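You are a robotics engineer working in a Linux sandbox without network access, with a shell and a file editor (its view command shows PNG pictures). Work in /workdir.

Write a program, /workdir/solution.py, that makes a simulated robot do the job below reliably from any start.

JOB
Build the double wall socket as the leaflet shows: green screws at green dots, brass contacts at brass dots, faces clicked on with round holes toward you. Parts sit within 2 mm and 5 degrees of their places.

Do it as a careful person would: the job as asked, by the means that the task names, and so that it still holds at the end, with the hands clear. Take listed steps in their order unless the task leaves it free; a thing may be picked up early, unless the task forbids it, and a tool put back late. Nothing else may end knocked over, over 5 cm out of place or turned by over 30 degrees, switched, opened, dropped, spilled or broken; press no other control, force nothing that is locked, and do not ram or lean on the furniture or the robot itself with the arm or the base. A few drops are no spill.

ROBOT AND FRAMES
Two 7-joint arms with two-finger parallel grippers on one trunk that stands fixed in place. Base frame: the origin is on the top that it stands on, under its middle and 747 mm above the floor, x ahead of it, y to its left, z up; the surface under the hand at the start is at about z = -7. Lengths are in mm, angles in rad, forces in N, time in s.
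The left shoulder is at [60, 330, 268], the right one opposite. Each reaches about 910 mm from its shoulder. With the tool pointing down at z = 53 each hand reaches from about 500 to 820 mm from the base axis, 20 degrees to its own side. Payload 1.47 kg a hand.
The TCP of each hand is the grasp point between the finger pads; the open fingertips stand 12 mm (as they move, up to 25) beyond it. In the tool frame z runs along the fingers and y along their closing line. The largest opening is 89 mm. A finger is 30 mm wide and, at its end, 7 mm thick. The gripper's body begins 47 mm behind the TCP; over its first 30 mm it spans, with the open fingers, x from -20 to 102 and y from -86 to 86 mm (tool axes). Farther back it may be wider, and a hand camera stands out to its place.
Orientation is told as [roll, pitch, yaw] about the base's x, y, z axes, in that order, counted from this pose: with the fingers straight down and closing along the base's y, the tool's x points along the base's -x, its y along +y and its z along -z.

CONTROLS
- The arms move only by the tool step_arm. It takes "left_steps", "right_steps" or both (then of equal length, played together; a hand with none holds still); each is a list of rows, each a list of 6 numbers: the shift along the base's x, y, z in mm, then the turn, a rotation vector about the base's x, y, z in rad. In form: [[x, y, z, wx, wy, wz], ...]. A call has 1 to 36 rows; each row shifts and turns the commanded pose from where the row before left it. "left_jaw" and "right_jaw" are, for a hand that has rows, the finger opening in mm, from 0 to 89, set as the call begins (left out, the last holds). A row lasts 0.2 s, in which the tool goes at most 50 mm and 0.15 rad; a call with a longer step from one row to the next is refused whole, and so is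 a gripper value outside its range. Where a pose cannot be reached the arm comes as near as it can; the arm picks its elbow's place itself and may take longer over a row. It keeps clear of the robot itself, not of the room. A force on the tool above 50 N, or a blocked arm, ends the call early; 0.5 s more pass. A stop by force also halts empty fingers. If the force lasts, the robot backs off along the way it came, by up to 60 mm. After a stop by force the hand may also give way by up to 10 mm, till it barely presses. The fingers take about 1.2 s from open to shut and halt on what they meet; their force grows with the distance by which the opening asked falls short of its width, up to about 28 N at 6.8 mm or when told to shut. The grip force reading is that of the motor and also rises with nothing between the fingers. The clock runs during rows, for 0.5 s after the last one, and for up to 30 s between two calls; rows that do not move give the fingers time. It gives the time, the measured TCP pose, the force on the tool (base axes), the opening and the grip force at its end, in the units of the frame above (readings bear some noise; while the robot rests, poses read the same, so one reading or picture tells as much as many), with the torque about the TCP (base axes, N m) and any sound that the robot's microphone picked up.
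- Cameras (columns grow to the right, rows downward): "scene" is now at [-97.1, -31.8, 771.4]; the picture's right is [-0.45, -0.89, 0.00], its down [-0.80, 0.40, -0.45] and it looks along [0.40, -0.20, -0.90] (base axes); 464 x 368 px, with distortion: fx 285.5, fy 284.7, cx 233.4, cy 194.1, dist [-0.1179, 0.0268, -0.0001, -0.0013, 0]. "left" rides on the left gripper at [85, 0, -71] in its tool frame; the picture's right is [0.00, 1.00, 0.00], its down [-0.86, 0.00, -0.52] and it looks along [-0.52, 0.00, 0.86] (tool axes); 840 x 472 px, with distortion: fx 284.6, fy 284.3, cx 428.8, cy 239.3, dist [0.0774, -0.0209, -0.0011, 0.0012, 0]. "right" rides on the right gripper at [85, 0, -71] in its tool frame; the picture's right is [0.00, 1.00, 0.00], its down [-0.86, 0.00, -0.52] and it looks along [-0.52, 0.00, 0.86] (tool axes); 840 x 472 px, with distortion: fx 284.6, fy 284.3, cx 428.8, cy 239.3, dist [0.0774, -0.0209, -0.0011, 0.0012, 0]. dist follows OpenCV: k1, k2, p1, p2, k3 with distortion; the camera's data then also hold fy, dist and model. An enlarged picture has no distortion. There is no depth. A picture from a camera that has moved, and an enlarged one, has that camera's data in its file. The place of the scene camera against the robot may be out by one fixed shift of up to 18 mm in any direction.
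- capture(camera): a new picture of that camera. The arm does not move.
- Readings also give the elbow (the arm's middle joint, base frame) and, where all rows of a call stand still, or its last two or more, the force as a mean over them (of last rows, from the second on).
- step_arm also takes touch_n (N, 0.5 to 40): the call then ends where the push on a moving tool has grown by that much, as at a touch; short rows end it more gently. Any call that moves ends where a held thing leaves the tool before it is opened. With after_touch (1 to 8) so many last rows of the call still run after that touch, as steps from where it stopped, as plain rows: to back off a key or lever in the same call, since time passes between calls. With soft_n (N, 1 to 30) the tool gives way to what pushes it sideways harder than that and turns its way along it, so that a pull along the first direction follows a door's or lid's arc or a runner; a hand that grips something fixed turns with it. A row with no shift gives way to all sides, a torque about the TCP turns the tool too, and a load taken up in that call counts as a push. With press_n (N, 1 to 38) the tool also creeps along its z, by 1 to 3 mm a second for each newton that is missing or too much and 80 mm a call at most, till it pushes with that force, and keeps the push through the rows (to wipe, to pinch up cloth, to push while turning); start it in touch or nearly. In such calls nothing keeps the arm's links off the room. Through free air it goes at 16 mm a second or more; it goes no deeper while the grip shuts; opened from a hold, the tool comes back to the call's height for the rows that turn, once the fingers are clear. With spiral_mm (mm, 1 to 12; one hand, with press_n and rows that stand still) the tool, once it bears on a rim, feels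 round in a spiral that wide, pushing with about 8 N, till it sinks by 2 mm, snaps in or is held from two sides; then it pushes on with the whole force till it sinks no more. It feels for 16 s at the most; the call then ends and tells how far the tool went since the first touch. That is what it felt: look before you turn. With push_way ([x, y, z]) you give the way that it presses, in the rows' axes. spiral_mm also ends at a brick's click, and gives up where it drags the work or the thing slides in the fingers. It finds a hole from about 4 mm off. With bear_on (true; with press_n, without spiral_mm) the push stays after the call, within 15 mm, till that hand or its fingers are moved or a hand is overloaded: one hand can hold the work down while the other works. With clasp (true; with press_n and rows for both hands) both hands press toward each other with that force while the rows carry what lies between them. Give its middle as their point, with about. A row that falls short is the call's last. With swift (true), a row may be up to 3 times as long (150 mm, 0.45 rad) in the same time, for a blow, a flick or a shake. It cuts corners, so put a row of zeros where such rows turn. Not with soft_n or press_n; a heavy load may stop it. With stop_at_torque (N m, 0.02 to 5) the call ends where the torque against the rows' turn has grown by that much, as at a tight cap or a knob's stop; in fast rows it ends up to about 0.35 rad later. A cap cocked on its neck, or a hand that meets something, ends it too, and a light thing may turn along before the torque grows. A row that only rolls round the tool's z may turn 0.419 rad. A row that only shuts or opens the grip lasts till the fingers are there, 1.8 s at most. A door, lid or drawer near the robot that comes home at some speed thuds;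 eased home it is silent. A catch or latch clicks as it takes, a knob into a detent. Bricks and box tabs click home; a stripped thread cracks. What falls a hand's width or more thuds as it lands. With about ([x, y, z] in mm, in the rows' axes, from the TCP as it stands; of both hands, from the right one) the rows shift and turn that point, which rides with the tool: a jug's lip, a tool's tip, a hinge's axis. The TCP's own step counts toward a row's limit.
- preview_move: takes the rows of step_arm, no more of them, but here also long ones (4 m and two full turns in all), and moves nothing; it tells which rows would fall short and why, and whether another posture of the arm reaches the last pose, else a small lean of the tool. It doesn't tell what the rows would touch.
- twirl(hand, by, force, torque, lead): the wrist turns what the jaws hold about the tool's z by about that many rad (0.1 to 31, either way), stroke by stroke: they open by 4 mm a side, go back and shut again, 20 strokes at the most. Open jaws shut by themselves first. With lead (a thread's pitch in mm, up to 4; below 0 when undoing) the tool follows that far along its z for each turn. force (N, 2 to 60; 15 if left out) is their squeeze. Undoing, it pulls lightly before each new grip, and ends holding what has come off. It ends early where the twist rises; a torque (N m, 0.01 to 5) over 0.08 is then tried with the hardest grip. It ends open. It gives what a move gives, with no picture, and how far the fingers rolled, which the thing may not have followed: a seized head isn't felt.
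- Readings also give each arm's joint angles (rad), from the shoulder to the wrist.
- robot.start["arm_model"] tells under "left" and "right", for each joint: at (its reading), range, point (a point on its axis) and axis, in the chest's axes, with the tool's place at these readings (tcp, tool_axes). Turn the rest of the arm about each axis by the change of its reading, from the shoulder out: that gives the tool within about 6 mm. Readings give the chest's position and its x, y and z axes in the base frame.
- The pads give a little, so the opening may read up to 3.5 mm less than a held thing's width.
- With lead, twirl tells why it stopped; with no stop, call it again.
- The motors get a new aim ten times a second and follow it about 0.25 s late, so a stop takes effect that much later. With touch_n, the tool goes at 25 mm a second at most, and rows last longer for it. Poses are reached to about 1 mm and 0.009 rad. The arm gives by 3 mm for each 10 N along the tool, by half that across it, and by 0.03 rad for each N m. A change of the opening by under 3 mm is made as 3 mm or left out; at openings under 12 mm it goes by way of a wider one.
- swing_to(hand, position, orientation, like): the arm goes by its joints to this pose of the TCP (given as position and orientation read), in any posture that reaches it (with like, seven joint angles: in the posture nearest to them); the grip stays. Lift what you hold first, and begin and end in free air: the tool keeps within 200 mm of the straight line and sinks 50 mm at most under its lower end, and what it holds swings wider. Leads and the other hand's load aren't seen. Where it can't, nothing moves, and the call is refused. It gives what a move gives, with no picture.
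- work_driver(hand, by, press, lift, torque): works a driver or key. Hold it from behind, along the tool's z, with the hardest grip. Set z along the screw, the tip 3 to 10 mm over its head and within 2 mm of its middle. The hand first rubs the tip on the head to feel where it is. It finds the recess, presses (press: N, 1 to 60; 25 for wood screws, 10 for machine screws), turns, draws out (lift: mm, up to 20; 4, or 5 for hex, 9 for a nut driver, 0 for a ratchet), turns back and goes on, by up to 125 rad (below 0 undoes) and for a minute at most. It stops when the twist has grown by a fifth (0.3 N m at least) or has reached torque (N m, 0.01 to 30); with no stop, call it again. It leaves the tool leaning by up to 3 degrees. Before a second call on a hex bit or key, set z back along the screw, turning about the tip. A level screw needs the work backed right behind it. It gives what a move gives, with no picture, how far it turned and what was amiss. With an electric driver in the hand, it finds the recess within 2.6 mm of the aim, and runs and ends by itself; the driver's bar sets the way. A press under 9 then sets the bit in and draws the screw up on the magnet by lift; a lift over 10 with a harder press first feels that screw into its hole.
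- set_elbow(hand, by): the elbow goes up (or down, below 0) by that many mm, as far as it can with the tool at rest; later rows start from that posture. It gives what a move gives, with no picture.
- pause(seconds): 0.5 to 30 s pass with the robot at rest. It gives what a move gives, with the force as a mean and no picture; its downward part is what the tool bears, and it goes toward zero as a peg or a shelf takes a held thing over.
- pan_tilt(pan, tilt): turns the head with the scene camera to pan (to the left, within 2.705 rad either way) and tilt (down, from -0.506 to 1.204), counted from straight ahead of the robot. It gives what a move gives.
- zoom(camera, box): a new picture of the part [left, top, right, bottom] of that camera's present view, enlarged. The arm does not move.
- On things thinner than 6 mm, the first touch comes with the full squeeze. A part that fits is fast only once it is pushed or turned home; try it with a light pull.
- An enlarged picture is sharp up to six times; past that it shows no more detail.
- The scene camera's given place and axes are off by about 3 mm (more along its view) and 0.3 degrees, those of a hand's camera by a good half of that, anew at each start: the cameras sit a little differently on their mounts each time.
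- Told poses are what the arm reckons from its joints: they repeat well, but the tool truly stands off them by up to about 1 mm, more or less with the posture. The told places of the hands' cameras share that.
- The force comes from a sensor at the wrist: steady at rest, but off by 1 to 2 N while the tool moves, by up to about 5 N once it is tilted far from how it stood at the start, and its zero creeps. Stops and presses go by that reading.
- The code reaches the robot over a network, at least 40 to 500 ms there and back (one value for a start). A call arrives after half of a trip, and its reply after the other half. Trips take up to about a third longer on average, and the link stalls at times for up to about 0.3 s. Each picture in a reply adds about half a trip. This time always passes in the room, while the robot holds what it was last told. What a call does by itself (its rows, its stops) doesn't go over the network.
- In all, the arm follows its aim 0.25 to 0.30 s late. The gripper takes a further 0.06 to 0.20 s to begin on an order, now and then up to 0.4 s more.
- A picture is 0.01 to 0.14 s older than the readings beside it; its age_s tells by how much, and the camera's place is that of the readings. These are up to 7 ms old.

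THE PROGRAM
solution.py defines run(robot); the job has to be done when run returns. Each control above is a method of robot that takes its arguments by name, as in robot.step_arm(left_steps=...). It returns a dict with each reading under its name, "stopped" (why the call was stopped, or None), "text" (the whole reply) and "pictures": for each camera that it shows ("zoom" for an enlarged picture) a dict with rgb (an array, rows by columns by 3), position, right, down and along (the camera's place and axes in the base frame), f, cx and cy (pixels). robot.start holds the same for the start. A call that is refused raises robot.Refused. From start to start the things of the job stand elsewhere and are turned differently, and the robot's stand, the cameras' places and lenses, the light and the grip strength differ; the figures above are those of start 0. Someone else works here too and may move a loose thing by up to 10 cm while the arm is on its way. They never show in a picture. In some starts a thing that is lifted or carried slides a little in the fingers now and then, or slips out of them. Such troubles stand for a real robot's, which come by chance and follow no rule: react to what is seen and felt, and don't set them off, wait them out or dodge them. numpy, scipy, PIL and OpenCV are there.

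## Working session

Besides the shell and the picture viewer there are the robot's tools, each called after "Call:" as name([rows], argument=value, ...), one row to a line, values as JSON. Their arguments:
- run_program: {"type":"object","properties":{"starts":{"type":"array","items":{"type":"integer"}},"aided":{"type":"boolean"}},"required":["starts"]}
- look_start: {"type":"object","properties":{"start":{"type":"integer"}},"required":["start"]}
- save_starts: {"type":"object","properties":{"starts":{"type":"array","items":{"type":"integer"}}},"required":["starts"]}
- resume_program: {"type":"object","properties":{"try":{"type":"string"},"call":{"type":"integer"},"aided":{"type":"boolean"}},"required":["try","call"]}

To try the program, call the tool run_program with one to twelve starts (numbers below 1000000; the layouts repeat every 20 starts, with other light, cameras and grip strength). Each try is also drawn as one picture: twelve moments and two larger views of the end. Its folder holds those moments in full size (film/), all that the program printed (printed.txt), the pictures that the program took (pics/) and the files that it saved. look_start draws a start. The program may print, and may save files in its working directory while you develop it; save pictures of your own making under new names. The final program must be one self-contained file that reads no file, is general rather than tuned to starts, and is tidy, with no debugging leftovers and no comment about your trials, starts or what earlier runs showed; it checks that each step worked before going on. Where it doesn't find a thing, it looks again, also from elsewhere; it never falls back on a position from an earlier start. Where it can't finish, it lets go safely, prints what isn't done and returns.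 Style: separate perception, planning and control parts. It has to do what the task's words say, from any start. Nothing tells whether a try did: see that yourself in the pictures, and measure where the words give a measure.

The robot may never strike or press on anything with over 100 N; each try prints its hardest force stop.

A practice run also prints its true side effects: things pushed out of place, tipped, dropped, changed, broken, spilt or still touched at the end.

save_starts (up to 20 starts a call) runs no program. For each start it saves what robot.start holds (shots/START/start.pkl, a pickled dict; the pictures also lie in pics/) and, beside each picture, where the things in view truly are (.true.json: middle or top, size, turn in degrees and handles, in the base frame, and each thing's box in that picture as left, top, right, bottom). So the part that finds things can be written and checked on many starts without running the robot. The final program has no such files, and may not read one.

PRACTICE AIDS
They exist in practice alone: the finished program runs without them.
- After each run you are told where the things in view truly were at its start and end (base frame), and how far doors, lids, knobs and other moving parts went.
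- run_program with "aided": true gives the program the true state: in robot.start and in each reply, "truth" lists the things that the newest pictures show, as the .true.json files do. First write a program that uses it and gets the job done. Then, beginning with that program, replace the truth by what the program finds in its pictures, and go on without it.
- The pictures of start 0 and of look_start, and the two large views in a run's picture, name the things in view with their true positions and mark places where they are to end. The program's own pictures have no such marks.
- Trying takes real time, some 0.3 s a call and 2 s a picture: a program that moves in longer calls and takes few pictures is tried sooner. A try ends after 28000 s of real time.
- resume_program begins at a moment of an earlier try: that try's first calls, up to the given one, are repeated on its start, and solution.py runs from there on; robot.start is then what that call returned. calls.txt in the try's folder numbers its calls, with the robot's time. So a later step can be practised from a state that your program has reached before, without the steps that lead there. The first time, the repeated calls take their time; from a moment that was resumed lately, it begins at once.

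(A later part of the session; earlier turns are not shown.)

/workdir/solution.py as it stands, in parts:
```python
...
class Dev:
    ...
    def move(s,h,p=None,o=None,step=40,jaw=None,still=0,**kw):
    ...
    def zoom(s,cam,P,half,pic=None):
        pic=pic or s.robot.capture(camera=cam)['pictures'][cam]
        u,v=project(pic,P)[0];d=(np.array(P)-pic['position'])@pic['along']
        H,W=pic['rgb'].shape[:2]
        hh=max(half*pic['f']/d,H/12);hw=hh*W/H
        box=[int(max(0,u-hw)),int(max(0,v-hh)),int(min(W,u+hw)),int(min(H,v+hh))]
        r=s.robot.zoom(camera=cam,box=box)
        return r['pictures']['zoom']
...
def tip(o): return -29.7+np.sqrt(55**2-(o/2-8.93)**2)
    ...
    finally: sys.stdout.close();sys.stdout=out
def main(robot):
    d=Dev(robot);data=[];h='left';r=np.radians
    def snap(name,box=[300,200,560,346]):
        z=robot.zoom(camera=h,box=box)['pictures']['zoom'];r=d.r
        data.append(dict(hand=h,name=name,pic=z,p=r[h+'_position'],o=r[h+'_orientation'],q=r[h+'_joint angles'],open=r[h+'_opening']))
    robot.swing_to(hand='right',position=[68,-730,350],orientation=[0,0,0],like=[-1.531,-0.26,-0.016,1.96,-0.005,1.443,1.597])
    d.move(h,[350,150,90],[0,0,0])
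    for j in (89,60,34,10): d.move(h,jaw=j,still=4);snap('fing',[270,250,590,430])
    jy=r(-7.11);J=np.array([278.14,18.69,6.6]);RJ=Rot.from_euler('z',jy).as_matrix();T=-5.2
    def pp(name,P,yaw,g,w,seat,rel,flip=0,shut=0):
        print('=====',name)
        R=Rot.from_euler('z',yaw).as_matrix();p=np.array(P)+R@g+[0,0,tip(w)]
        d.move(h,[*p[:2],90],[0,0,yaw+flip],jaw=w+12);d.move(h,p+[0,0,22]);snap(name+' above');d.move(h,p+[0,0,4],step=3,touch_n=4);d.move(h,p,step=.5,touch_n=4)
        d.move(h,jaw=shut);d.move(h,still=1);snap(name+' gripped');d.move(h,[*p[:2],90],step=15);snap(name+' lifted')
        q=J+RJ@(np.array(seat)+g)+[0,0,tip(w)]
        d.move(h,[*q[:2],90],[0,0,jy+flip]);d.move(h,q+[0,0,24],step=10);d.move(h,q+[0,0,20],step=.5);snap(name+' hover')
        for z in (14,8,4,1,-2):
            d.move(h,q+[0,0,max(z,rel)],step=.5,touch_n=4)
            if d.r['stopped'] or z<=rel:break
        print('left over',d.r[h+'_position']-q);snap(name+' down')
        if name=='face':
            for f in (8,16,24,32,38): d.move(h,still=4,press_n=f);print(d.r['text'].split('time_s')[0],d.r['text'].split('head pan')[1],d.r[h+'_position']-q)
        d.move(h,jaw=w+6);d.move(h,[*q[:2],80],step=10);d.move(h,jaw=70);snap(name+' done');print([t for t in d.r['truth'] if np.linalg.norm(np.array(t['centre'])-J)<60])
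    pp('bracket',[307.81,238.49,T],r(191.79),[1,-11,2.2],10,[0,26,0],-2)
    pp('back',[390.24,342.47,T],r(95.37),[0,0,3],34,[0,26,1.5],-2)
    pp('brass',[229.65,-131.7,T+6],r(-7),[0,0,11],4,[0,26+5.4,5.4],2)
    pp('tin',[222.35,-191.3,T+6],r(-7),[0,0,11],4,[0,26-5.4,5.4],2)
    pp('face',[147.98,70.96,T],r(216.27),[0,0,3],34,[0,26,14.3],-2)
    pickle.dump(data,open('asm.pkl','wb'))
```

```bash
cd /workdir && cat dev/dims.py dev/lib.py dev/mont.py dev/list.py
```

```text
from lib import *
from types import SimpleNamespace as NS
def jig(p):
    blk=prism([(p.bi,0),(p.bi,p.bh-p.bcz),(p.bi+p.bc,p.bh),(p.bo,p.bh),(p.bo,0)],1,(-p.bw,p.bw))
    ear=prism([(p.ei,p.bh),(p.ei,p.e1),(p.et,p.e2),(p.bw,p.e2),(p.bw,p.bh)],0,(p.ex,p.bo))
    gd=prism([(p.gi,0),(p.gi,p.g1),(p.gt,p.g2),(p.go,p.g2),(p.go,0)],0,(p.gx,p.bi))
    pad=block((p.gx,p.bi),(p.pi,p.gi),(0,p.ph))
    nest=mirrored([blk,*mirrored([ear,gd,pad],1)],0)
    return Shape([block(p.X,p.Y,(-p.T,0))]+[s+[0,y,0] for y in(26,-26) for s in nest],[ring((p.dx,y-p.dy,p.dz),p.dr) for y in (26,-26)],2.5)
JP=dict(bi=35,bh=19.3,bc=3,bcz=3,bo=57,bw=21,ei=17.3,e1=22.3,et=20,e2=25.5,ex=43,gi=17.7,g1=5,gt=20.5,g2=8,go=21.5,gx=19,pi=9,ph=1.3,X=65,Y=61,T=12,dx=9,dy=17,dz=.1,dr=4.2)
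def back(p):
    s=[block((-p.L,p.L),(p.s2,p.W),(0,p.h)),block((p.n2,p.L),(-p.W,-p.ny),(0,p.h)),block((-p.L,p.n1),(-p.W,-p.ny),(0,p.h)),block(p.L,(-p.ny,-p.s2),(0,p.h)),block(p.sl,p.s2,(0,p.fl))]
    s+=mirrored([block((p.sl,p.L),p.s2,(0,p.h)),bevelled((p.sl,p.l),(-p.s2,p.s2),(p.h,p.H),(p.c,p.b,0,0))],0)
    s+=[bevelled((-p.sl,p.sl),(-p.s1,p.s1),(p.fl,p.H),(0,0,p.c,p.c)),bevelled((-p.l,p.l),(p.s2,p.w),(p.h,p.H),(p.b,p.b,p.c,p.b)),
        bevelled((-p.l,p.l),(-p.ny,-p.s2),(p.h,p.H),(0,0,p.c,0)),bevelled((-p.l,p.n1),(-p.w,-p.ny),(p.h,p.H),(p.b,p.b,p.b,0)),bevelled((p.n2,p.l),(-p.w,-p.ny),(p.h,p.H),(p.b,p.b,p.b,0))]
    return Shape(s,[ring((0,p.dy,p.H+.1),p.dr)])
BP=dict(L=31.5,W=17,h=13,H=16,l=29.7,w=15.2,s1=3.2,s2=7.8,sl=24.4,c=1.2,b=1.1,n1=2.2,n2=13.7,ny=9.5,fl=3,dy=11,dr=2.2)
def face(p):
    m=[]
    for x in(0,p.pit): m+=[ring((p.hx+x,0,p.H+.1),p.hr),rectangle((p.sx+x,p.sy,p.H+.1),p.l1,p.sw),rectangle((p.sx+x,-p.sy,p.H+.1),p.l2,p.sw)]
    return Shape([block(p.L,p.W,(0,p.h)),bevelled((-p.l,p.l),(-p.w,p.w),(p.h,p.H),[p.b]*4)],m)
FP=dict(L=31.5,W=17,h=12.5,H=18.5,l=29.3,w=14.7,b=1.2,hx=-23,hr=2.7,sx=-12.5,sy=6.3,l1=4.4,l2=3.5,sw=1.1,pit=30)
def bracket(p):
    zs=(p.H-p.t,p.H)
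    neck=prism([(p.n0,6.6),(p.n0+1,p.nw-.3),(p.n1,p.nw),(p.n2,p.n3),(p.n4,2.9),(p.n4,-2.9),(p.n2,-p.n3),(p.n1,-p.nw),(p.n0+1,.3-p.nw),(p.n0,-6.6)],2,zs)
    ear=prism([(p.n4,2.9),(p.L,p.e0),(p.L,p.W-3),(p.L-.9,p.W-.9),(p.L-3,p.W),(p.e1+3,p.W),(p.e1+.9,p.W-.9),(p.e1,p.W-3),(p.e1,p.e2),(p.e3,3.0)],2,zs)
    s=[block(p.li,p.w,(0,p.t)),*mirrored([block((p.li,p.li+p.t),p.w,(0,p.H)),block((p.li+p.t,p.n0),p.w,zs),neck,*mirrored([ear],1)],0)]
    s+=[block((p.t0,p.t1),(-p.ty,-p.w),(0,p.t)),block((p.t0,p.t1),(-p.ty-p.t,-p.ty),(0,p.th))]
    c=(p.t0+p.t1)/2;hx=np.array([(np.sin(a),np.cos(a)) for a in np.arange(6)*PI/3])
    s+=[prism(hx*p.hr+[c,p.sz],1,(-p.ho,-p.ty-p.t)),prism(hx*1.8+[c,p.sz],1,(-p.ty,-p.si))]
    z=p.H-p.t/2
    return Shape(s,mirrored([ring((p.ox,0,z),(2,3.1)),*mirrored([ring((p.rx,p.ry,z),1.9)],1)],0))
KP=dict(H=20.4,t=1.2,n0=34.6,nw=7.8,n1=40.5,n2=45.5,n3=5.1,n4=51,L=53,W=16.5,e0=5,e1=42.3,e2=9.6,e3=48.7,li=32.6,w=5.8,t0=4,t1=12,ty=10.3,th=10.5,hr=3.4,sz=6.5,ho=15,si=4.5,ox=41.4,rx=47.8,ry=11.6)
def contact(p):
    s=[block(p.L,(p.wi,p.w),(0,p.h)),*mirrored([block((p.p0,p.L),(p.a,p.b),(p.h,p.H))],0)]
    return Shape([block(p.L,p.wi,(0,.8)),*mirrored(s,1)],spacing=1.2)
CP=dict(L=24,w=2,wi=1.3,h=12,H=18,p0=12,a=.45,b=1.7)
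def plate(p):
    r=p.r;k=r*.293
    side=prism([(-p.L,p.o),(-p.L,p.W-r),(k-p.L,p.W-k),(r-p.L,p.W),(p.L-r,p.W),(p.L-k,p.W-k),(p.L,p.W-r),(p.L,p.o)],2,(0,p.H))
    return Shape([block(p.l,p.i,(0,p.H)),*mirrored([block((p.l,p.L),p.o,(0,p.H))],0),*mirrored([side],1)],spacing=3)
PP=dict(L=60,W=58,H=5.5,r=6,o=41.5,i=10.5,l=30)
def refine(make,P,groups,fixed=(),iters=4,sd=1.0,spread=[1,1,1,.01,.01,.01]):
    """groups: list of [view,pose,screens]; per-view poses are free within a prior about a shared estimate"""
    P=dict(P);P0=dict(P);keys=[k for k in P if k not in fixed]
    for it in range(iters):
        sh=make(NS(**P));pts,tan=sh.edges;dP=[]
        for k in keys:
            q,qt=make(NS(**{**P,k:P[k]+.004})).edges;tree=cKDTree(q);d,i=tree.query(pts);dP.append(np.where(d[:,None]<.02,(q[i]-pts)/.004,0))
        A=np.eye(len(keys))/sd**2*3;b=A@np.array([P0[k]-P[k] for k in keys]);sup=[]
        wid=[.45,.3,.2,.15,.13,.13,.13][it]
        for g in groups:
            v,T,scr=g[:3];f=fit_pose([v],sh,T,spread,scr,trials=40);g[3:]=[f];sup.append(f.support)
            sc=EdgeScan(v,sh,f.pose,scr,2,5000);aim,w=[a[0] for a in sc.match(np.zeros((1,6)),wid)]
            Jp=np.stack([((v.project(apply(f.pose,(pts+.01*d)[sc.chosen]))-sc.pixels)*sc.normals).sum(1)/.01 for d in dP],1);J=sc.jacobian
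            H=np.linalg.inv(J.T@(w[:,None]*J)+np.diag(6/np.array(spread)**2));B=Jp.T@(w[:,None]*J)
            A+=Jp.T@(w[:,None]*Jp)-B@H@B.T;b+=Jp.T@(w*aim)-B@H@(J.T@(w*aim))
        for k,d in zip(keys,np.linalg.solve(A,b)):P[k]+=d
    print({k:round(float(v),2) for k,v in P.items()});print('support',np.array(sup));S=np.array([six(g[3].pose) for g in groups]);print(' mean',S.mean(0),'sd',S.std(0))
    return P,make(NS(**P))
if __name__=='__main__':
    D=pickle.load(open('metro_fixed.pkl','rb'));r=np.radians;ims=[]
    def V(name,hand): return [View(d['pic'],camera_pose(d['pic'])) for d in D if d['name']==name and d.get('hand')==hand]
    for name,hand,make,P,T,fixed in [('jig','left',jig,JP,flat_pose([277.2,19,5.8],-.124),()),('back2','left',back,BP,flat_pose([390,343,-6],r(95)),('L',)),('face','left',face,FP,flat_pose([148,71,-6],r(-144)),('L',)),
          ('br','left',bracket,KP,flat_pose([308,239,-6],r(-168)),('L',)),('tray','right',contact,CP,flat_pose([226,-161,3.5],r(-7)),('L',)),('plate','right',plate,PP,flat_pose([269,-321,-2.5],r(154)),('L',))]:
        vs=V(name,hand);t=time.time();f=fit_pose(vs[:5],make(NS(**P)),T,[1.5,1.5,1.5,.005,.005,.02]);print(name,six(f.pose),f.support,f.count,time.time()-t)
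        G=[[v,f.pose,()] for v in vs];P,sh=refine(make,P,G,fixed,6)
        ims+=[overlay(g[0],[(sh,g[3].pose)],crop=(660,500)) for g in G[2:3]]
    grid(ims,3,'a.png')
import glob,pickle,sys,time
for _f in sorted(glob.glob('/workdir/dev/src/*.py')): exec(compile(open(_f).read(),_f,'exec'))
np.set_printoptions(precision=2,suppress=True,linewidth=170)
def overlay(view,items,screens=(),zoom=1,crop=None,gain=1):
    im=np.clip(view.rgb[...,::-1]*gain,0,255).astype(np.uint8);off=np.zeros(2)
    if crop:
        uv=view.project(apply(items[0][1],items[0][0].corners));c=(uv.min(0)+uv.max(0))/2;zoom=min(np.array(crop)/(np.ptp(uv,axis=0)+20));off=np.array(crop)/2-c*zoom
    im=cv2.warpAffine(im,np.c_[np.eye(2)*zoom,off],crop or (int(im.shape[1]*zoom),int(im.shape[0]*zoom)),flags=cv2.INTER_CUBIC)
    for (sh,T),col in zip(items,itertools.cycle([(0,0,255),(0,255,0),(255,0,255),(0,255,255)])):
        P=apply(T,sh.edges[0]);P=P[view.sees(P,[*screens,*items])]
        for p in view.project(P)*zoom+off: cv2.circle(im,(int(p[0]*16),int(p[1]*16)),12,col,-1,cv2.LINE_AA,4)
    return im
def grid(ims,cols,out):
    ims=list(ims)
    while len(ims)%cols: ims.append(ims[0]*0)
    cv2.imwrite('/workdir/view/'+out,np.vstack([np.hstack(ims[i:i+cols]) for i in range(0,len(ims),cols)]))
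def six(T): return np.r_[origin(T),np.degrees(Rotation.from_matrix(T[:3,:3]).as_euler('xyz'))]
import sys,cv2,numpy as np
out=sys.argv[1];cols=int(sys.argv[2]);opt=sys.argv[3];fs=sys.argv[4:]
ims=[cv2.imread(f) for f in fs]
if 'r' in opt: ims=[i[::-1,::-1].copy() for i in ims]
sc=float(opt.strip('r') or 1)
H=max(i.shape[0] for i in ims);W=max(i.shape[1] for i in ims)
o=[]
for i,f in zip(ims,fs):
    c=np.zeros((H,W,3),np.uint8);c[:i.shape[0],:i.shape[1]]=i
    c=cv2.resize(c,None,fx=sc,fy=sc,interpolation=cv2.INTER_AREA if sc<1 else cv2.INTER_CUBIC)
    cv2.putText(c,f.split('/')[-1][:-4],(3,12),0,.4,(0,255,255),1);o.append(c)
while len(o)%cols:o.append(o[0]*0)
cv2.imwrite(out,np.vstack([np.hstack(o[i:i+cols]) for i in range(0,len(o),cols)]))
import json,pickle,glob
for s in range(20):
    st=pickle.load(open(f'shots/{s}/start.pkl','rb'))
    th={}
    for f in glob.glob(f'shots/{s}/pics/*.true.json'):
        for t in json.load(open(f))['things']:
            th[(t['name'],tuple(t.get('centre',t.get('top',[]))))]=t
    print('---',s,st['left_position'],st['right_position'],st['head pan, tilt'],st['chest position'])
    for k in sorted(th):
        t=th[k]
        print('  ',{a:b for a,b in t.items() if a not in('box','size')}.values())
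```

```bash
cd /workdir && python3 - <<'E'
s=open('solution.py').read()
s=s.replace("""        R=Rot.from_euler('z',yaw).as_matrix();p=np.array(P)+R@g+[0,0,tip(w)]
""","""        R=Rot.from_euler('z',yaw).as_matrix();p=np.array(P)+R@g+[0,0,tip(w)]
        d.move(h,None,[0,0,1.9])
""").replace("""        d.move(h,[*q[:2],90],[0,0,jy+flip]);""","""        d.move(h,None,[0,0,(yaw+jy)/2]);d.move(h,[*q[:2],90],[0,0,jy+flip]);""")
open('solution.py','w').write(s)
E
```

```text
(no output)
```

Call:
run_program(starts=[8], aided=true)

```text
start 8: the program ran to its end; ended at 219 s after 141 calls; force stops 0; side effects: none; picture: runs/010_start8/film.png
truly, at the start (base frame, mm): socket bracket middle [197.0, 174.0, 5.0], turned -3.0 degrees; socket back middle [390.0, 343.0, 3.0], turned 95.0 degrees; tinned contact middle [222.0, -190.0, 10.0], turned -7.0 degrees; socket bracket middle [308.0, 239.0, 5.0], turned -168.0 degrees; socket back middle [391.0, 70.0, 3.0], turned -121.0 degrees; brass contact middle [226.0, -161.0, 10.0], turned -7.0 degrees; tinned contact middle [219.0, -220.0, 10.0], turned -7.0 degrees; wall plate middle [269.0, -321.0, -3.0], turned 154.0 degrees; socket face middle [51.0, -207.0, 4.0], turned -163.0 degrees; socket face middle [148.0, 71.0, 4.0], turned -144.0 degrees; leaflet middle [564.0, 28.0, 127.0], turned -107.0 degrees; zinc bracket middle [372.0, -446.0, 5.0], turned 7.0 degrees; zinc bracket middle [257.0, -447.0, 5.0], turned 80.0 degrees; zinc bracket middle [366.0, -535.0, 5.0], turned -179.0 degrees; zinc bracket middle [177.0, -449.0, 5.0], turned -86.0 degrees
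truly, at the end (base frame, mm): socket bracket middle [197.0, 174.0, 5.0], turned -3.0 degrees; socket back middle [281.0, 45.0, 16.0], turned -7.0 degrees; socket bracket middle [282.0, 44.0, 17.0], turned -7.0 degrees; socket back middle [391.0, 70.0, 3.0], turned -121.0 degrees; brass contact middle [226.0, -161.0, 10.0], turned -7.0 degrees; tinned contact middle [219.0, -220.0, 10.0], turned -7.0 degrees; wall plate middle [269.0, -321.0, -3.0], turned 154.0 degrees; socket face middle [51.0, -207.0, 4.0], turned -163.0 degrees; socket face middle [283.0, 44.0, 35.0], turned -7.0 degrees; leaflet middle [564.0, 28.0, 127.0], turned -107.0 degrees; zinc bracket middle [332.0, -692.0, 5.0], turned -13.0 degrees; zinc bracket middle [311.0, -866.0, 5.0], turned 167.0 degrees
```

```bash
cd /workdir && sed -e 's/ q \[[^]]*\]//' runs/010_start8/log.txt | cut -c1-260 | grep -v ' 90\. *\] at' | head -150
```

```text
===== bracket
left -> [304.6 249.1  44.2] at [304.5, 248.6, 43.9] [-0.005, 0.002, -2.936] F [0.3, 0.0, 0.5] open 22.0 0.1 None []
left -> [304.6 249.1  26.2] at [304.3, 248.7, 25.8] [-0.003, 0.002, -2.936] F [0.0, 0.0, 0.2] open 22.0 0.2 None []
left -> [304.6 249.1  22.2] at [304.5, 248.5, 21.6] [-0.003, 0.004, -2.936] F [0.1, 0.1, 0.2] open 22.0 0.1 None []
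left -> [304.6 249.1  22.2] at [304.5, 248.5, 21.6] [-0.003, 0.004, -2.936] F [0.0, 0.1, 0.2] open 4.8 26.0 None []
left -> [304.6 249.1  22.2] at [304.5, 248.5, 21.6] [-0.003, 0.004, -2.936] F [0.0, 0.0, 0.1] open 4.8 26.5 None []
left -> [281.   33.5  58. ] at [281.2, 33.4, 57.7] [-0.005, 0.0, -0.122] F [0.0, 0.2, -0.1] open 4.8 26.8 None []
left -> [281.   33.5  54. ] at [281.3, 33.4, 54.0] [-0.005, 0.0, -0.122] F [0.1, 0.2, 0.2] open 4.8 26.5 None []
left -> [281.   33.5  48. ] at [281.2, 33.3, 47.9] [-0.005, 0.0, -0.122] F [0.0, 0.2, 0.3] open 4.8 26.9 None []
left -> [281.   33.5  42. ] at [281.6, 33.1, 42.1] [-0.005, 0.0, -0.122] F [0.0, 0.1, 0.1] open 4.8 26.5 None []
left -> [281.   33.5  38. ] at [281.2, 33.5, 37.3] [-0.005, 0.0, -0.122] F [0.0, 0.1, 0.0] open 4.8 26.4 None []
left -> [281.   33.5  35. ] at [281.3, 33.1, 34.8] [-0.005, 0.0, -0.122] F [-0.1, -0.3, 0.0] open 4.8 26.1 None []
left -> [281.   33.5  32. ] at [281.4, 32.8, 33.8] [-0.005, 0.0, -0.122] F [-0.1, 0.1, 0.5] open 4.8 26.4 stopped in row 6 (left hand): the force on the tool changed by as much as was asked; the commanded pose now lies on the row's line, as far along as the to
left over [ 0.41106961 -0.65088058 -0.15941214]
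left -> [281.4  32.8  33.8] at [281.4, 32.8, 33.7] [-0.005, 0.0, -0.122] F [0.0, 0.0, 0.2] open 15.9 0.1 None []
left -> [281.   33.5  80. ] at [280.6, 33.7, 79.9] [0.002, -0.002, -0.122] F [0.1, 0.0, 0.3] open 15.9 0.0 None []
left -> [281.   33.5  80. ] at [280.5, 33.9, 79.7] [0.002, 0.0, -0.122] F [0.2, 0.0, 0.0] open 70.0 0.0 None []
[{'name': 'socket bracket', 'centre': [282.0, 46.0, 17.0], 'size': [106.0, 33.0, 20.0], 'yaw': -7.0, 'tilt': 180, 'foot_top_z': [7.0, 27.0]}]
===== back
left -> [281.   33.5  80. ] at [280.6, 33.5, 79.1] [0.005, 0.0, 1.904] F [0.2, 0.0, 0.3] open 70.0 0.1 None []
left -> [390.2 342.5  44.5] at [390.1, 341.8, 43.8] [0.007, 0.003, 1.667] F [0.2, 0.0, 0.3] open 46.0 0.0 None []
left -> [390.2 342.5  26.5] at [389.7, 342.1, 25.9] [0.005, 0.004, 1.665] F [0.0, -0.1, 0.3] open 46.0 0.0 None []
left -> [390.2 342.5  22.5] at [389.8, 342.7, 22.1] [0.005, 0.004, 1.666] F [0.1, 0.0, 0.2] open 46.0 0.1 None []
left -> [390.2 342.5  22.5] at [389.9, 342.8, 22.1] [0.005, 0.004, 1.666] F [0.0, 0.1, 0.5] open 34.0 28.2 None []
left -> [390.2 342.5  22.5] at [389.9, 342.8, 22.1] [0.005, 0.004, 1.666] F [-0.1, 0.0, 0.6] open 34.0 27.9 None []
left -> [281.4  44.5  59.8] at [281.0, 45.1, 60.0] [0.009, -0.002, -0.125] F [0.2, 0.1, -0.2] open 34.0 27.8 None []
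left -> [281.4  44.5  55.8] at [281.0, 44.1, 56.0] [0.009, -0.002, -0.125] F [0.0, -0.1, -0.1] open 34.0 27.6 None []
left -> [281.4  44.5  49.8] at [280.6, 44.6, 50.0] [0.009, -0.002, -0.125] F [-0.1, -0.1, 0.0] open 34.0 28.0 None []
left -> [281.4  44.5  43.8] at [280.5, 44.6, 44.1] [0.009, -0.002, -0.125] F [-0.2, 0.0, 0.0] open 34.0 28.2 None []
left -> [281.4  44.5  39.8] at [280.7, 44.4, 39.4] [0.009, -0.002, -0.125] F [-0.2, 0.0, -0.1] open 34.0 27.9 None []
left -> [281.4  44.5  36.8] at [280.3, 44.5, 36.9] [0.007, -0.002, -0.125] F [-0.3, -0.2, 0.1] open 34.0 27.5 None []
left -> [281.4  44.5  33.8] at [280.3, 44.7, 35.8] [0.009, -0.002, -0.125] F [-0.2, 0.0, 0.1] open 34.0 28.1 stopped in row 4 (left hand): the force on the tool changed by as much as was asked; the commanded pose now lies on the row's line, as far along as the
left over [-1.05814141  0.20993089 -0.00473417]
left -> [280.3  44.7  35.8] at [280.3, 44.7, 35.7] [0.009, -0.002, -0.125] F [-0.3, -0.1, 0.2] open 40.0 0.2 None []
left -> [281.4  44.5  80. ] at [281.9, 44.4, 79.9] [0.007, -0.002, -0.125] F [-0.1, -0.1, -0.1] open 40.0 0.0 None []
left -> [281.4  44.5  80. ] at [281.9, 44.4, 79.8] [0.007, -0.002, -0.125] F [-0.1, -0.1, 0.0] open 70.0 0.2 None []
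[{'name': 'socket back', 'centre': [280.0, 45.0, 16.0], 'size': [63.0, 34.0, 16.0], 'yaw': -7.0, 'tilt': 0, 'foot_top_z': [8.0, 24.0]}, {'name': 'socket bracket', 'centre': [281.0, 46.0, 17.0], 'size': [106.0, 33.0, 20.0], 'yaw': -7.0, 'tilt': 180, 'foot_top_z
===== brass
left -> [281.4  44.5  80. ] at [282.0, 44.2, 79.4] [-0.005, 0.0, 1.9] F [-0.2, 0.0, 0.3] open 70.0 0.1 None []
left -> [ 229.6 -131.7   58.7] at [231.3, -130.9, 58.8] [-0.002, 0.002, -0.12] F [-0.2, -0.2, 0.2] open 15.9 0.0 None []
left -> [ 229.6 -131.7   40.7] at [230.8, -130.9, 40.6] [-0.002, 0.002, -0.12] F [-0.1, -0.1, 0.4] open 15.9 0.1 None []
left -> [ 229.6 -131.7   36.7] at [230.4, -130.6, 37.3] [-0.002, 0.002, -0.12] F [-0.1, 0.0, 0.3] open 15.9 0.1 None []
left -> [ 229.6 -131.7   36.7] at [230.6, -130.9, 36.7] [-0.003, 0.002, -0.122] F [-0.2, -0.5, 0.2] open 4.0 26.1 None []
left -> [ 229.6 -131.7   36.7] at [230.6, -130.9, 36.7] [-0.003, 0.002, -0.122] F [-0.3, -0.7, 0.2] open 4.0 25.7 None []
left -> [282.   49.8  71.9] at [283.4, 51.2, 72.1] [-0.002, 0.0, -0.122] F [-0.2, -0.1, 0.3] open 4.0 25.4 None []
left -> [282.   49.8  67.9] at [283.4, 50.0, 68.0] [-0.002, 0.0, -0.12] F [0.2, -0.2, 0.1] open 4.0 25.4 None []
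left -> [282.   49.8  61.9] at [283.1, 50.2, 61.7] [-0.002, 0.0, -0.122] F [-0.1, -0.2, 0.2] open 4.0 26.4 None []
left -> [282.   49.8  55.9] at [283.1, 50.4, 55.8] [-0.002, 0.0, -0.122] F [-0.1, -0.1, 0.3] open 4.0 25.9 None []
left -> [282.   49.8  51.9] at [283.3, 50.1, 51.7] [-0.002, 0.0, -0.122] F [-0.2, -0.3, 0.1] open 4.0 26.1 None []
left -> [282.   49.8  49.9] at [283.1, 50.0, 49.4] [-0.002, 0.0, -0.122] F [-0.2, -0.2, -0.1] open 4.0 25.8 None []
left over [1.07347538 0.151455   1.53833672]
left -> [282.   49.8  49.9] at [283.2, 50.3, 50.4] [-0.001, 0.0, -0.131] F [-0.1, -0.2, 0.0] open 10.0 0.2 None []
left -> [282.   49.8  80. ] at [283.4, 50.7, 79.5] [-0.003, 0.0, -0.131] F [-0.2, -0.1, -0.1] open 10.0 0.1 None []
left -> [282.   49.8  80. ] at [283.0, 50.6, 80.3] [-0.001, 0.0, -0.126] F [-0.3, -0.4, 0.3] open 69.6 0.0 None []
[{'name': 'socket back', 'centre': [281.0, 45.0, 16.0], 'size': [63.0, 34.0, 16.0], 'yaw': -7.0, 'tilt': 0, 'foot_top_z': [8.0, 24.0]}, {'name': 'brass contact', 'centre': [282.0, 51.0, 21.0], 'size': [48.0, 4.0, 18.0], 'yaw': -7.0, 'tilt': 0, 'foot_top_z': [1
===== tin
left -> [282.   49.8  80. ] at [283.0, 50.3, 79.8] [-0.001, 0.002, 1.895] F [-0.1, -0.3, 0.1] open 69.6 0.1 None []
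left -> [ 222.4 -191.3   58.7] at [223.0, -190.9, 59.3] [-0.009, 0.004, -0.124] F [-0.2, -0.4, 0.4] open 16.4 0.0 None []
left -> [ 222.4 -191.3   40.7] at [223.6, -190.6, 40.9] [-0.009, 0.004, -0.124] F [-0.2, -0.3, 0.1] open 16.4 0.0 None []
left -> [ 222.4 -191.3   36.7] at [222.5, -190.4, 36.7] [-0.009, 0.004, -0.124] F [-0.3, -0.2, 0.1] open 16.4 0.1 None []
left -> [ 222.4 -191.3   36.7] at [223.6, -190.5, 36.6] [-0.009, 0.004, -0.124] F [-0.2, -0.2, 0.1] open 4.0 25.9 None []
left -> [ 222.4 -191.3   36.7] at [223.6, -190.5, 36.6] [-0.009, 0.004, -0.124] F [-0.3, -0.2, 0.2] open 4.0 25.8 None []
left -> [280.7  39.1  71.9] at [281.3, 39.0, 72.1] [-0.002, 0.001, -0.124] F [-0.2, -0.3, 0.1] open 4.0 26.3 None []
left -> [280.7  39.1  67.9] at [281.4, 39.1, 68.6] [-0.002, 0.001, -0.124] F [-0.3, -0.3, 0.1] open 4.0 26.0 None []
left -> [280.7  39.1  61.9] at [280.8, 39.5, 62.5] [-0.002, 0.001, -0.124] F [-0.3, -0.2, 0.0] open 4.0 25.9 None []
left -> [280.7  39.1  55.9] at [281.1, 39.2, 56.6] [-0.002, 0.001, -0.124] F [-0.3, -0.3, 0.0] open 4.0 25.8 None []
left -> [280.7  39.1  51.9] at [280.8, 39.2, 52.2] [-0.002, 0.001, -0.124] F [-0.1, -0.3, 0.6] open 4.0 25.8 None []
left -> [280.7  39.1  49.9] at [280.8, 39.1, 51.7] [-0.002, 0.001, -0.124] F [-0.2, -0.3, 0.0] open 4.0 25.9 stopped in row 4 (left hand): the force on the tool changed by as much as was asked; the commanded pose now lies on the row's line, as far along as the
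left over [ 0.11024181 -0.03159322  3.83833672]
left -> [280.8  39.1  51.7] at [281.1, 39.2, 52.5] [-0.002, 0.001, -0.124] F [-0.3, -0.9, 0.5] open 9.6 0.1 None []
left -> [280.7  39.1  80. ] at [281.0, 39.9, 80.2] [-0.002, 0.001, -0.124] F [-0.2, -0.2, 0.1] open 10.0 0.0 None []
left -> [280.7  39.1  80. ] at [280.9, 39.9, 80.1] [-0.002, 0.001, -0.124] F [-0.2, -0.2, 0.2] open 69.6 0.0 None []
[{'name': 'socket back', 'centre': [280.0, 45.0, 16.0], 'size': [63.0, 34.0, 16.0], 'yaw': -7.0, 'tilt': 0, 'foot_top_z': [8.0, 24.0]}, {'name': 'brass contact', 'centre': [281.0, 50.0, 21.0], 'size': [48.0, 4.0, 18.0], 'yaw': -7.0, 'tilt': 0, 'foot_top_z': [1
===== face
left -> [280.7  39.1  80. ] at [281.9, 39.3, 79.9] [0.0, 0.004, 1.899] F [-0.1, -0.3, 0.3] open 69.6 0.1 None []
left -> [148.   71.   44.5] at [148.6, 71.7, 44.6] [-0.005, -0.002, -2.51] F [-0.1, -0.2, 0.5] open 45.6 0.0 None []
left -> [148.   71.   26.5] at [148.5, 71.3, 26.4] [-0.004, -0.002, -2.51] F [-0.1, -0.1, 0.4] open 45.6 0.2 None []
left -> [148.   71.   22.5] at [148.3, 71.6, 22.1] [-0.004, -0.002, -2.512] F [-0.1, -0.1, 0.3] open 45.6 0.0 None []
left -> [148.   71.   22.5] at [148.4, 71.5, 22.5] [-0.005, -0.002, -2.51] F [-0.1, -0.2, 0.3] open 34.0 28.0 None []
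left -> [148.   71.   22.5] at [148.4, 71.5, 22.5] [-0.005, -0.002, -2.51] F [-0.2, -0.3, 0.3] open 34.0 28.0 None []
left -> [281.4  44.5  72.6] at [281.2, 45.3, 72.3] [0.002, 0.0, -0.122] F [-0.2, -0.1, -0.2] open 34.0 28.1 None []
left -> [281.4  44.5  68.6] at [281.2, 45.0, 68.9] [0.0, 0.0, -0.122] F [0.2, -0.2, -0.1] open 34.0 27.8 None []
left -> [281.4  44.5  62.6] at [281.1, 45.3, 63.3] [0.0, 0.0, -0.122] F [-0.1, -0.1, 0.0] open 34.0 28.1 None []
left -> [281.4  44.5  56.6] at [281.1, 45.1, 57.0] [0.0, 0.0, -0.122] F [-0.2, -0.1, -0.2] open 34.0 26.9 None []
left -> [281.4  44.5  52.6] at [281.5, 44.8, 54.8] [0.0, 0.0, -0.122] F [0.0, -0.1, 0.6] open 34.0 28.1 stopped in row 8 (left hand): the force on the tool changed by as much as was asked; the commanded pose now lies on the row's line, as far along as the tool
left over [0.14185859 0.30993089 6.19526583]
left -> [281.5  44.8  54.8] at [282.4, 44.0, 54.4] [-0.005, -0.005, -0.127] F [-1.2, 1.7, 7.7] open 34.0 27.4 None []
 , tilt: [-0.031, 1.185] [ 1.04185859 -0.49006911  5.79526583]
left -> [282.4  44.   54.4] at [282.6, 43.3, 52.9] [-0.005, -0.01, -0.128] F [-3.6, 3.3, 14.5] open 34.0 27.7 None []
 , tilt: [-0.031, 1.185] [ 1.24185859 -1.19006911  4.29526583]
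left -> [282.6  43.3  52.9] at [282.8, 43.1, 52.6] [-0.005, -0.002, -0.129] F [-3.4, 4.9, 22.6] open 34.0 28.4 None []
 , tilt: [-0.031, 1.185] [ 1.44185859 -1.39006911  3.99526583]
left -> [282.8  43.1  52.6] at [282.9, 43.1, 52.5] [-0.003, 0.0, -0.129] F [-5.8, 7.6, 30.7] open 34.0 28.1 None []
 , tilt: [-0.031, 1.185] [ 1.54185859 -1.39006911  3.89526583]
left -> [282.9  43.1  52.5] at [284.0, 42.2, 45.3] [-0.004, 0.0, -0.128] F [-2.7, 7.3, 30.3] open 34.0 27.8 None []
 , tilt: [-0.031, 1.185] [ 2.64185859 -2.29006911 -3.30473417]
left -> [284.   42.2  45.3] at [283.6, 42.4, 45.5] [-0.002, 0.0, -0.128] F [-0.1, -0.1, 0.1] open 40.0 0.1 None []
left -> [281.4  44.5  80. ] at [278.3, 48.4, 67.5] [-0.004, -0.002, -0.128] F [-0.2, -0.2, 0.0] open 40.0 0.0 None []
left -> [281.4  44.5  80. ] at [278.4, 48.1, 67.5] [-0.004, -0.002, -0.128] F [-0.2, -0.2, 0.1] open 70.0 0.0 None []
[{'name': 'socket back', 'centre': [281.0, 45.0, 16.0], 'size': [63.0, 34.0, 16.0], 'yaw': -7.0, 'tilt': 0, 'foot_top_z': [8.0, 24.0]}, {'name': 'tinned contact', 'centre': [281.0, 40.0, 21.0], 'size': [48.0, 4.0, 18.0], 'yaw': -7.0, 'tilt': 0, 'foot_top_z': [
```

```bash
cd /workdir && python3 - <<'E'
import pickle,cv2,numpy as np
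D=pickle.load(open('runs/010_start8/asm.pkl','rb'))
ims=[]
for d in D[4:]:
    im=cv2.resize(d['pic']['rgb'][::-1,::-1,::-1],(330,186),interpolation=cv2.INTER_AREA).copy()
    cv2.putText(im,d['name'],(3,12),0,.45,(0,255,255),1);ims.append(im)
cv2.imwrite('view/a.png',np.vstack([np.hstack(ims[i:i+6]) for i in range(0,len(ims),6)]))
E
```

```text
(no output)
```

View /workdir/view/a.png

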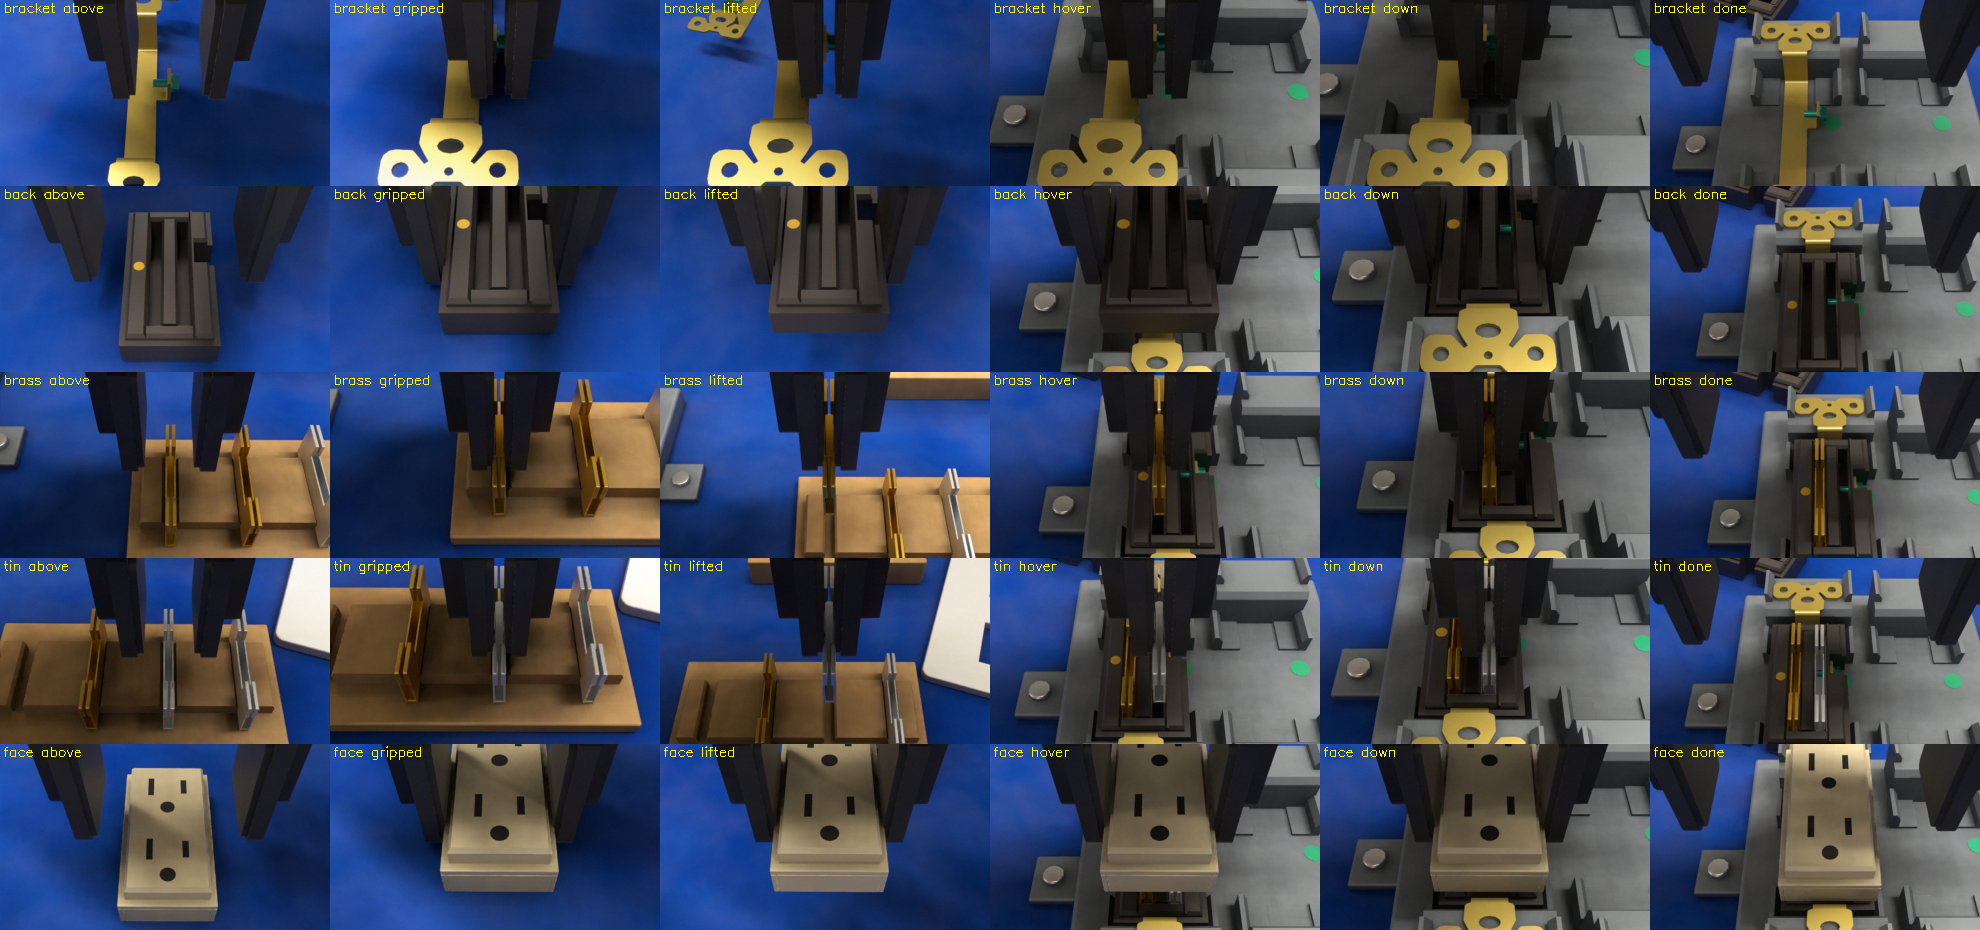

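```bash
cd /workdir && tail -22 runs/010_start8/calls.txt | cut -c1-200
python3 - <<'E'
s=open('/workdir/solution.py').read()
i=s.index('def main(robot):')
s=s[:i]+'''def main(robot):
    st=robot.start
    d=Dev(robot);data=[];h='left';r=np.radians
    def snap(name,box=[300,200,560,346]):
        z=robot.zoom(camera=h,box=box)['pictures']['zoom'];r=d.r
        data.append(dict(hand=h,name=name,pic=z,p=r[h+'_position'],o=r[h+'_orientation'],q=r[h+'_joint angles'],open=r[h+'_opening']))
    def tr():
        t=robot.capture(camera=h)['truth'];print([(k['name'],k['centre'],k['foot_top_z'],k['tilt']) for k in t if np.linalg.norm(np.array(k['centre'])-J)<60])
    jy=r(-7.11);J=np.array([278.14,18.69,6.6]);RJ=Rot.from_euler('z',jy).as_matrix();T=-5.2
    q=np.array([280.0,44.7,48.6])
    d.move(h,q+[0,0,14],step=.5);snap('hover')
    d.move(h,q+[0,0,-2],step=.5,touch_n=4);snap('down');tr()
    d.move(h,jaw=42,still=2);tr();d.move(h,[*q[:2],80],step=10);d.move(h,jaw=14);snap('up')
    d.move(h,[*q[:2],55],step=1,touch_n=3);tr()
    for f in (6,10,14,18,22,26,30,34,38):
        d.move(h,still=4,press_n=f);print(d.r['text'].split('time_s')[0],d.r['text'].split('head pan')[1],[k for k in d.r if k not in st]);tr()
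    snap('pressed')
    d.move(h,[*q[:2],80],step=10);d.move(h,jaw=70);snap('done');tr()
    pickle.dump(data,open('asm.pkl','wb'))
'''
open('/workdir/solution.py','w').write(s)
E
```

```text
120 185.2 s step_arm
121 185.2 s zoom
122 186.9 s step_arm
123 186.9 s zoom
124 190.3 s step_arm
125 193.7 s step_arm
126 194.7 s step_arm
127 196.9 s step_arm
128 196.9 s zoom
129 199.9 s step_arm
130 202.9 s step_arm
131 205.3 s step_arm
132 205.3 s zoom
133 206.9 s step_arm
134 208.5 s step_arm
135 210.1 s step_arm
136 211.7 s step_arm
137 213.3 s step_arm
138 215.7 s step_arm
139 217.1 s step_arm
140 218.4 s step_arm
141 218.5 s zoom
```

Call:
resume_program(try="010_start8", call=127, aided=true)

```text
start 8: the program ran to its end; ended at 232 s after 35 calls; force stops 0; side effects: none; picture: runs/011_start8/film.png
truly, at the start (base frame, mm): socket bracket middle [197.0, 174.0, 5.0], turned -3.0 degrees; socket back middle [390.0, 343.0, 3.0], turned 95.0 degrees; tinned contact middle [222.0, -190.0, 10.0], turned -7.0 degrees; socket bracket middle [308.0, 239.0, 5.0], turned -168.0 degrees; socket back middle [391.0, 70.0, 3.0], turned -121.0 degrees; brass contact middle [226.0, -161.0, 10.0], turned -7.0 degrees; tinned contact middle [219.0, -220.0, 10.0], turned -7.0 degrees; wall plate middle [269.0, -321.0, -3.0], turned 154.0 degrees; socket face middle [51.0, -207.0, 4.0], turned -163.0 degrees; socket face middle [148.0, 71.0, 4.0], turned -144.0 degrees; leaflet middle [564.0, 28.0, 127.0], turned -107.0 degrees; zinc bracket middle [372.0, -446.0, 5.0], turned 7.0 degrees; zinc bracket middle [257.0, -447.0, 5.0], turned 80.0 degrees; zinc bracket middle [366.0, -535.0, 5.0], turned -179.0 degrees; zinc bracket middle [177.0,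 -449.0, 5.0], turned -86.0 degrees
truly, at the end (base frame, mm): socket bracket middle [197.0, 174.0, 5.0], turned -3.0 degrees; socket back middle [282.0, 46.0, 16.0], turned -7.0 degrees; socket bracket middle [282.0, 45.0, 17.0], turned -7.0 degrees; socket back middle [391.0, 70.0, 3.0], turned -121.0 degrees; brass contact middle [226.0, -161.0, 10.0], turned -7.0 degrees; tinned contact middle [219.0, -220.0, 10.0], turned -7.0 degrees; wall plate middle [269.0, -321.0, -3.0], turned 154.0 degrees; socket face middle [51.0, -207.0, 4.0], turned -163.0 degrees; socket face middle [282.0, 46.0, 30.0], turned -7.0 degrees; leaflet middle [564.0, 28.0, 127.0], turned -107.0 degrees; zinc bracket middle [332.0, -692.0, 5.0], turned -13.0 degrees; zinc bracket middle [311.0, -866.0, 5.0], turned 167.0 degrees
```

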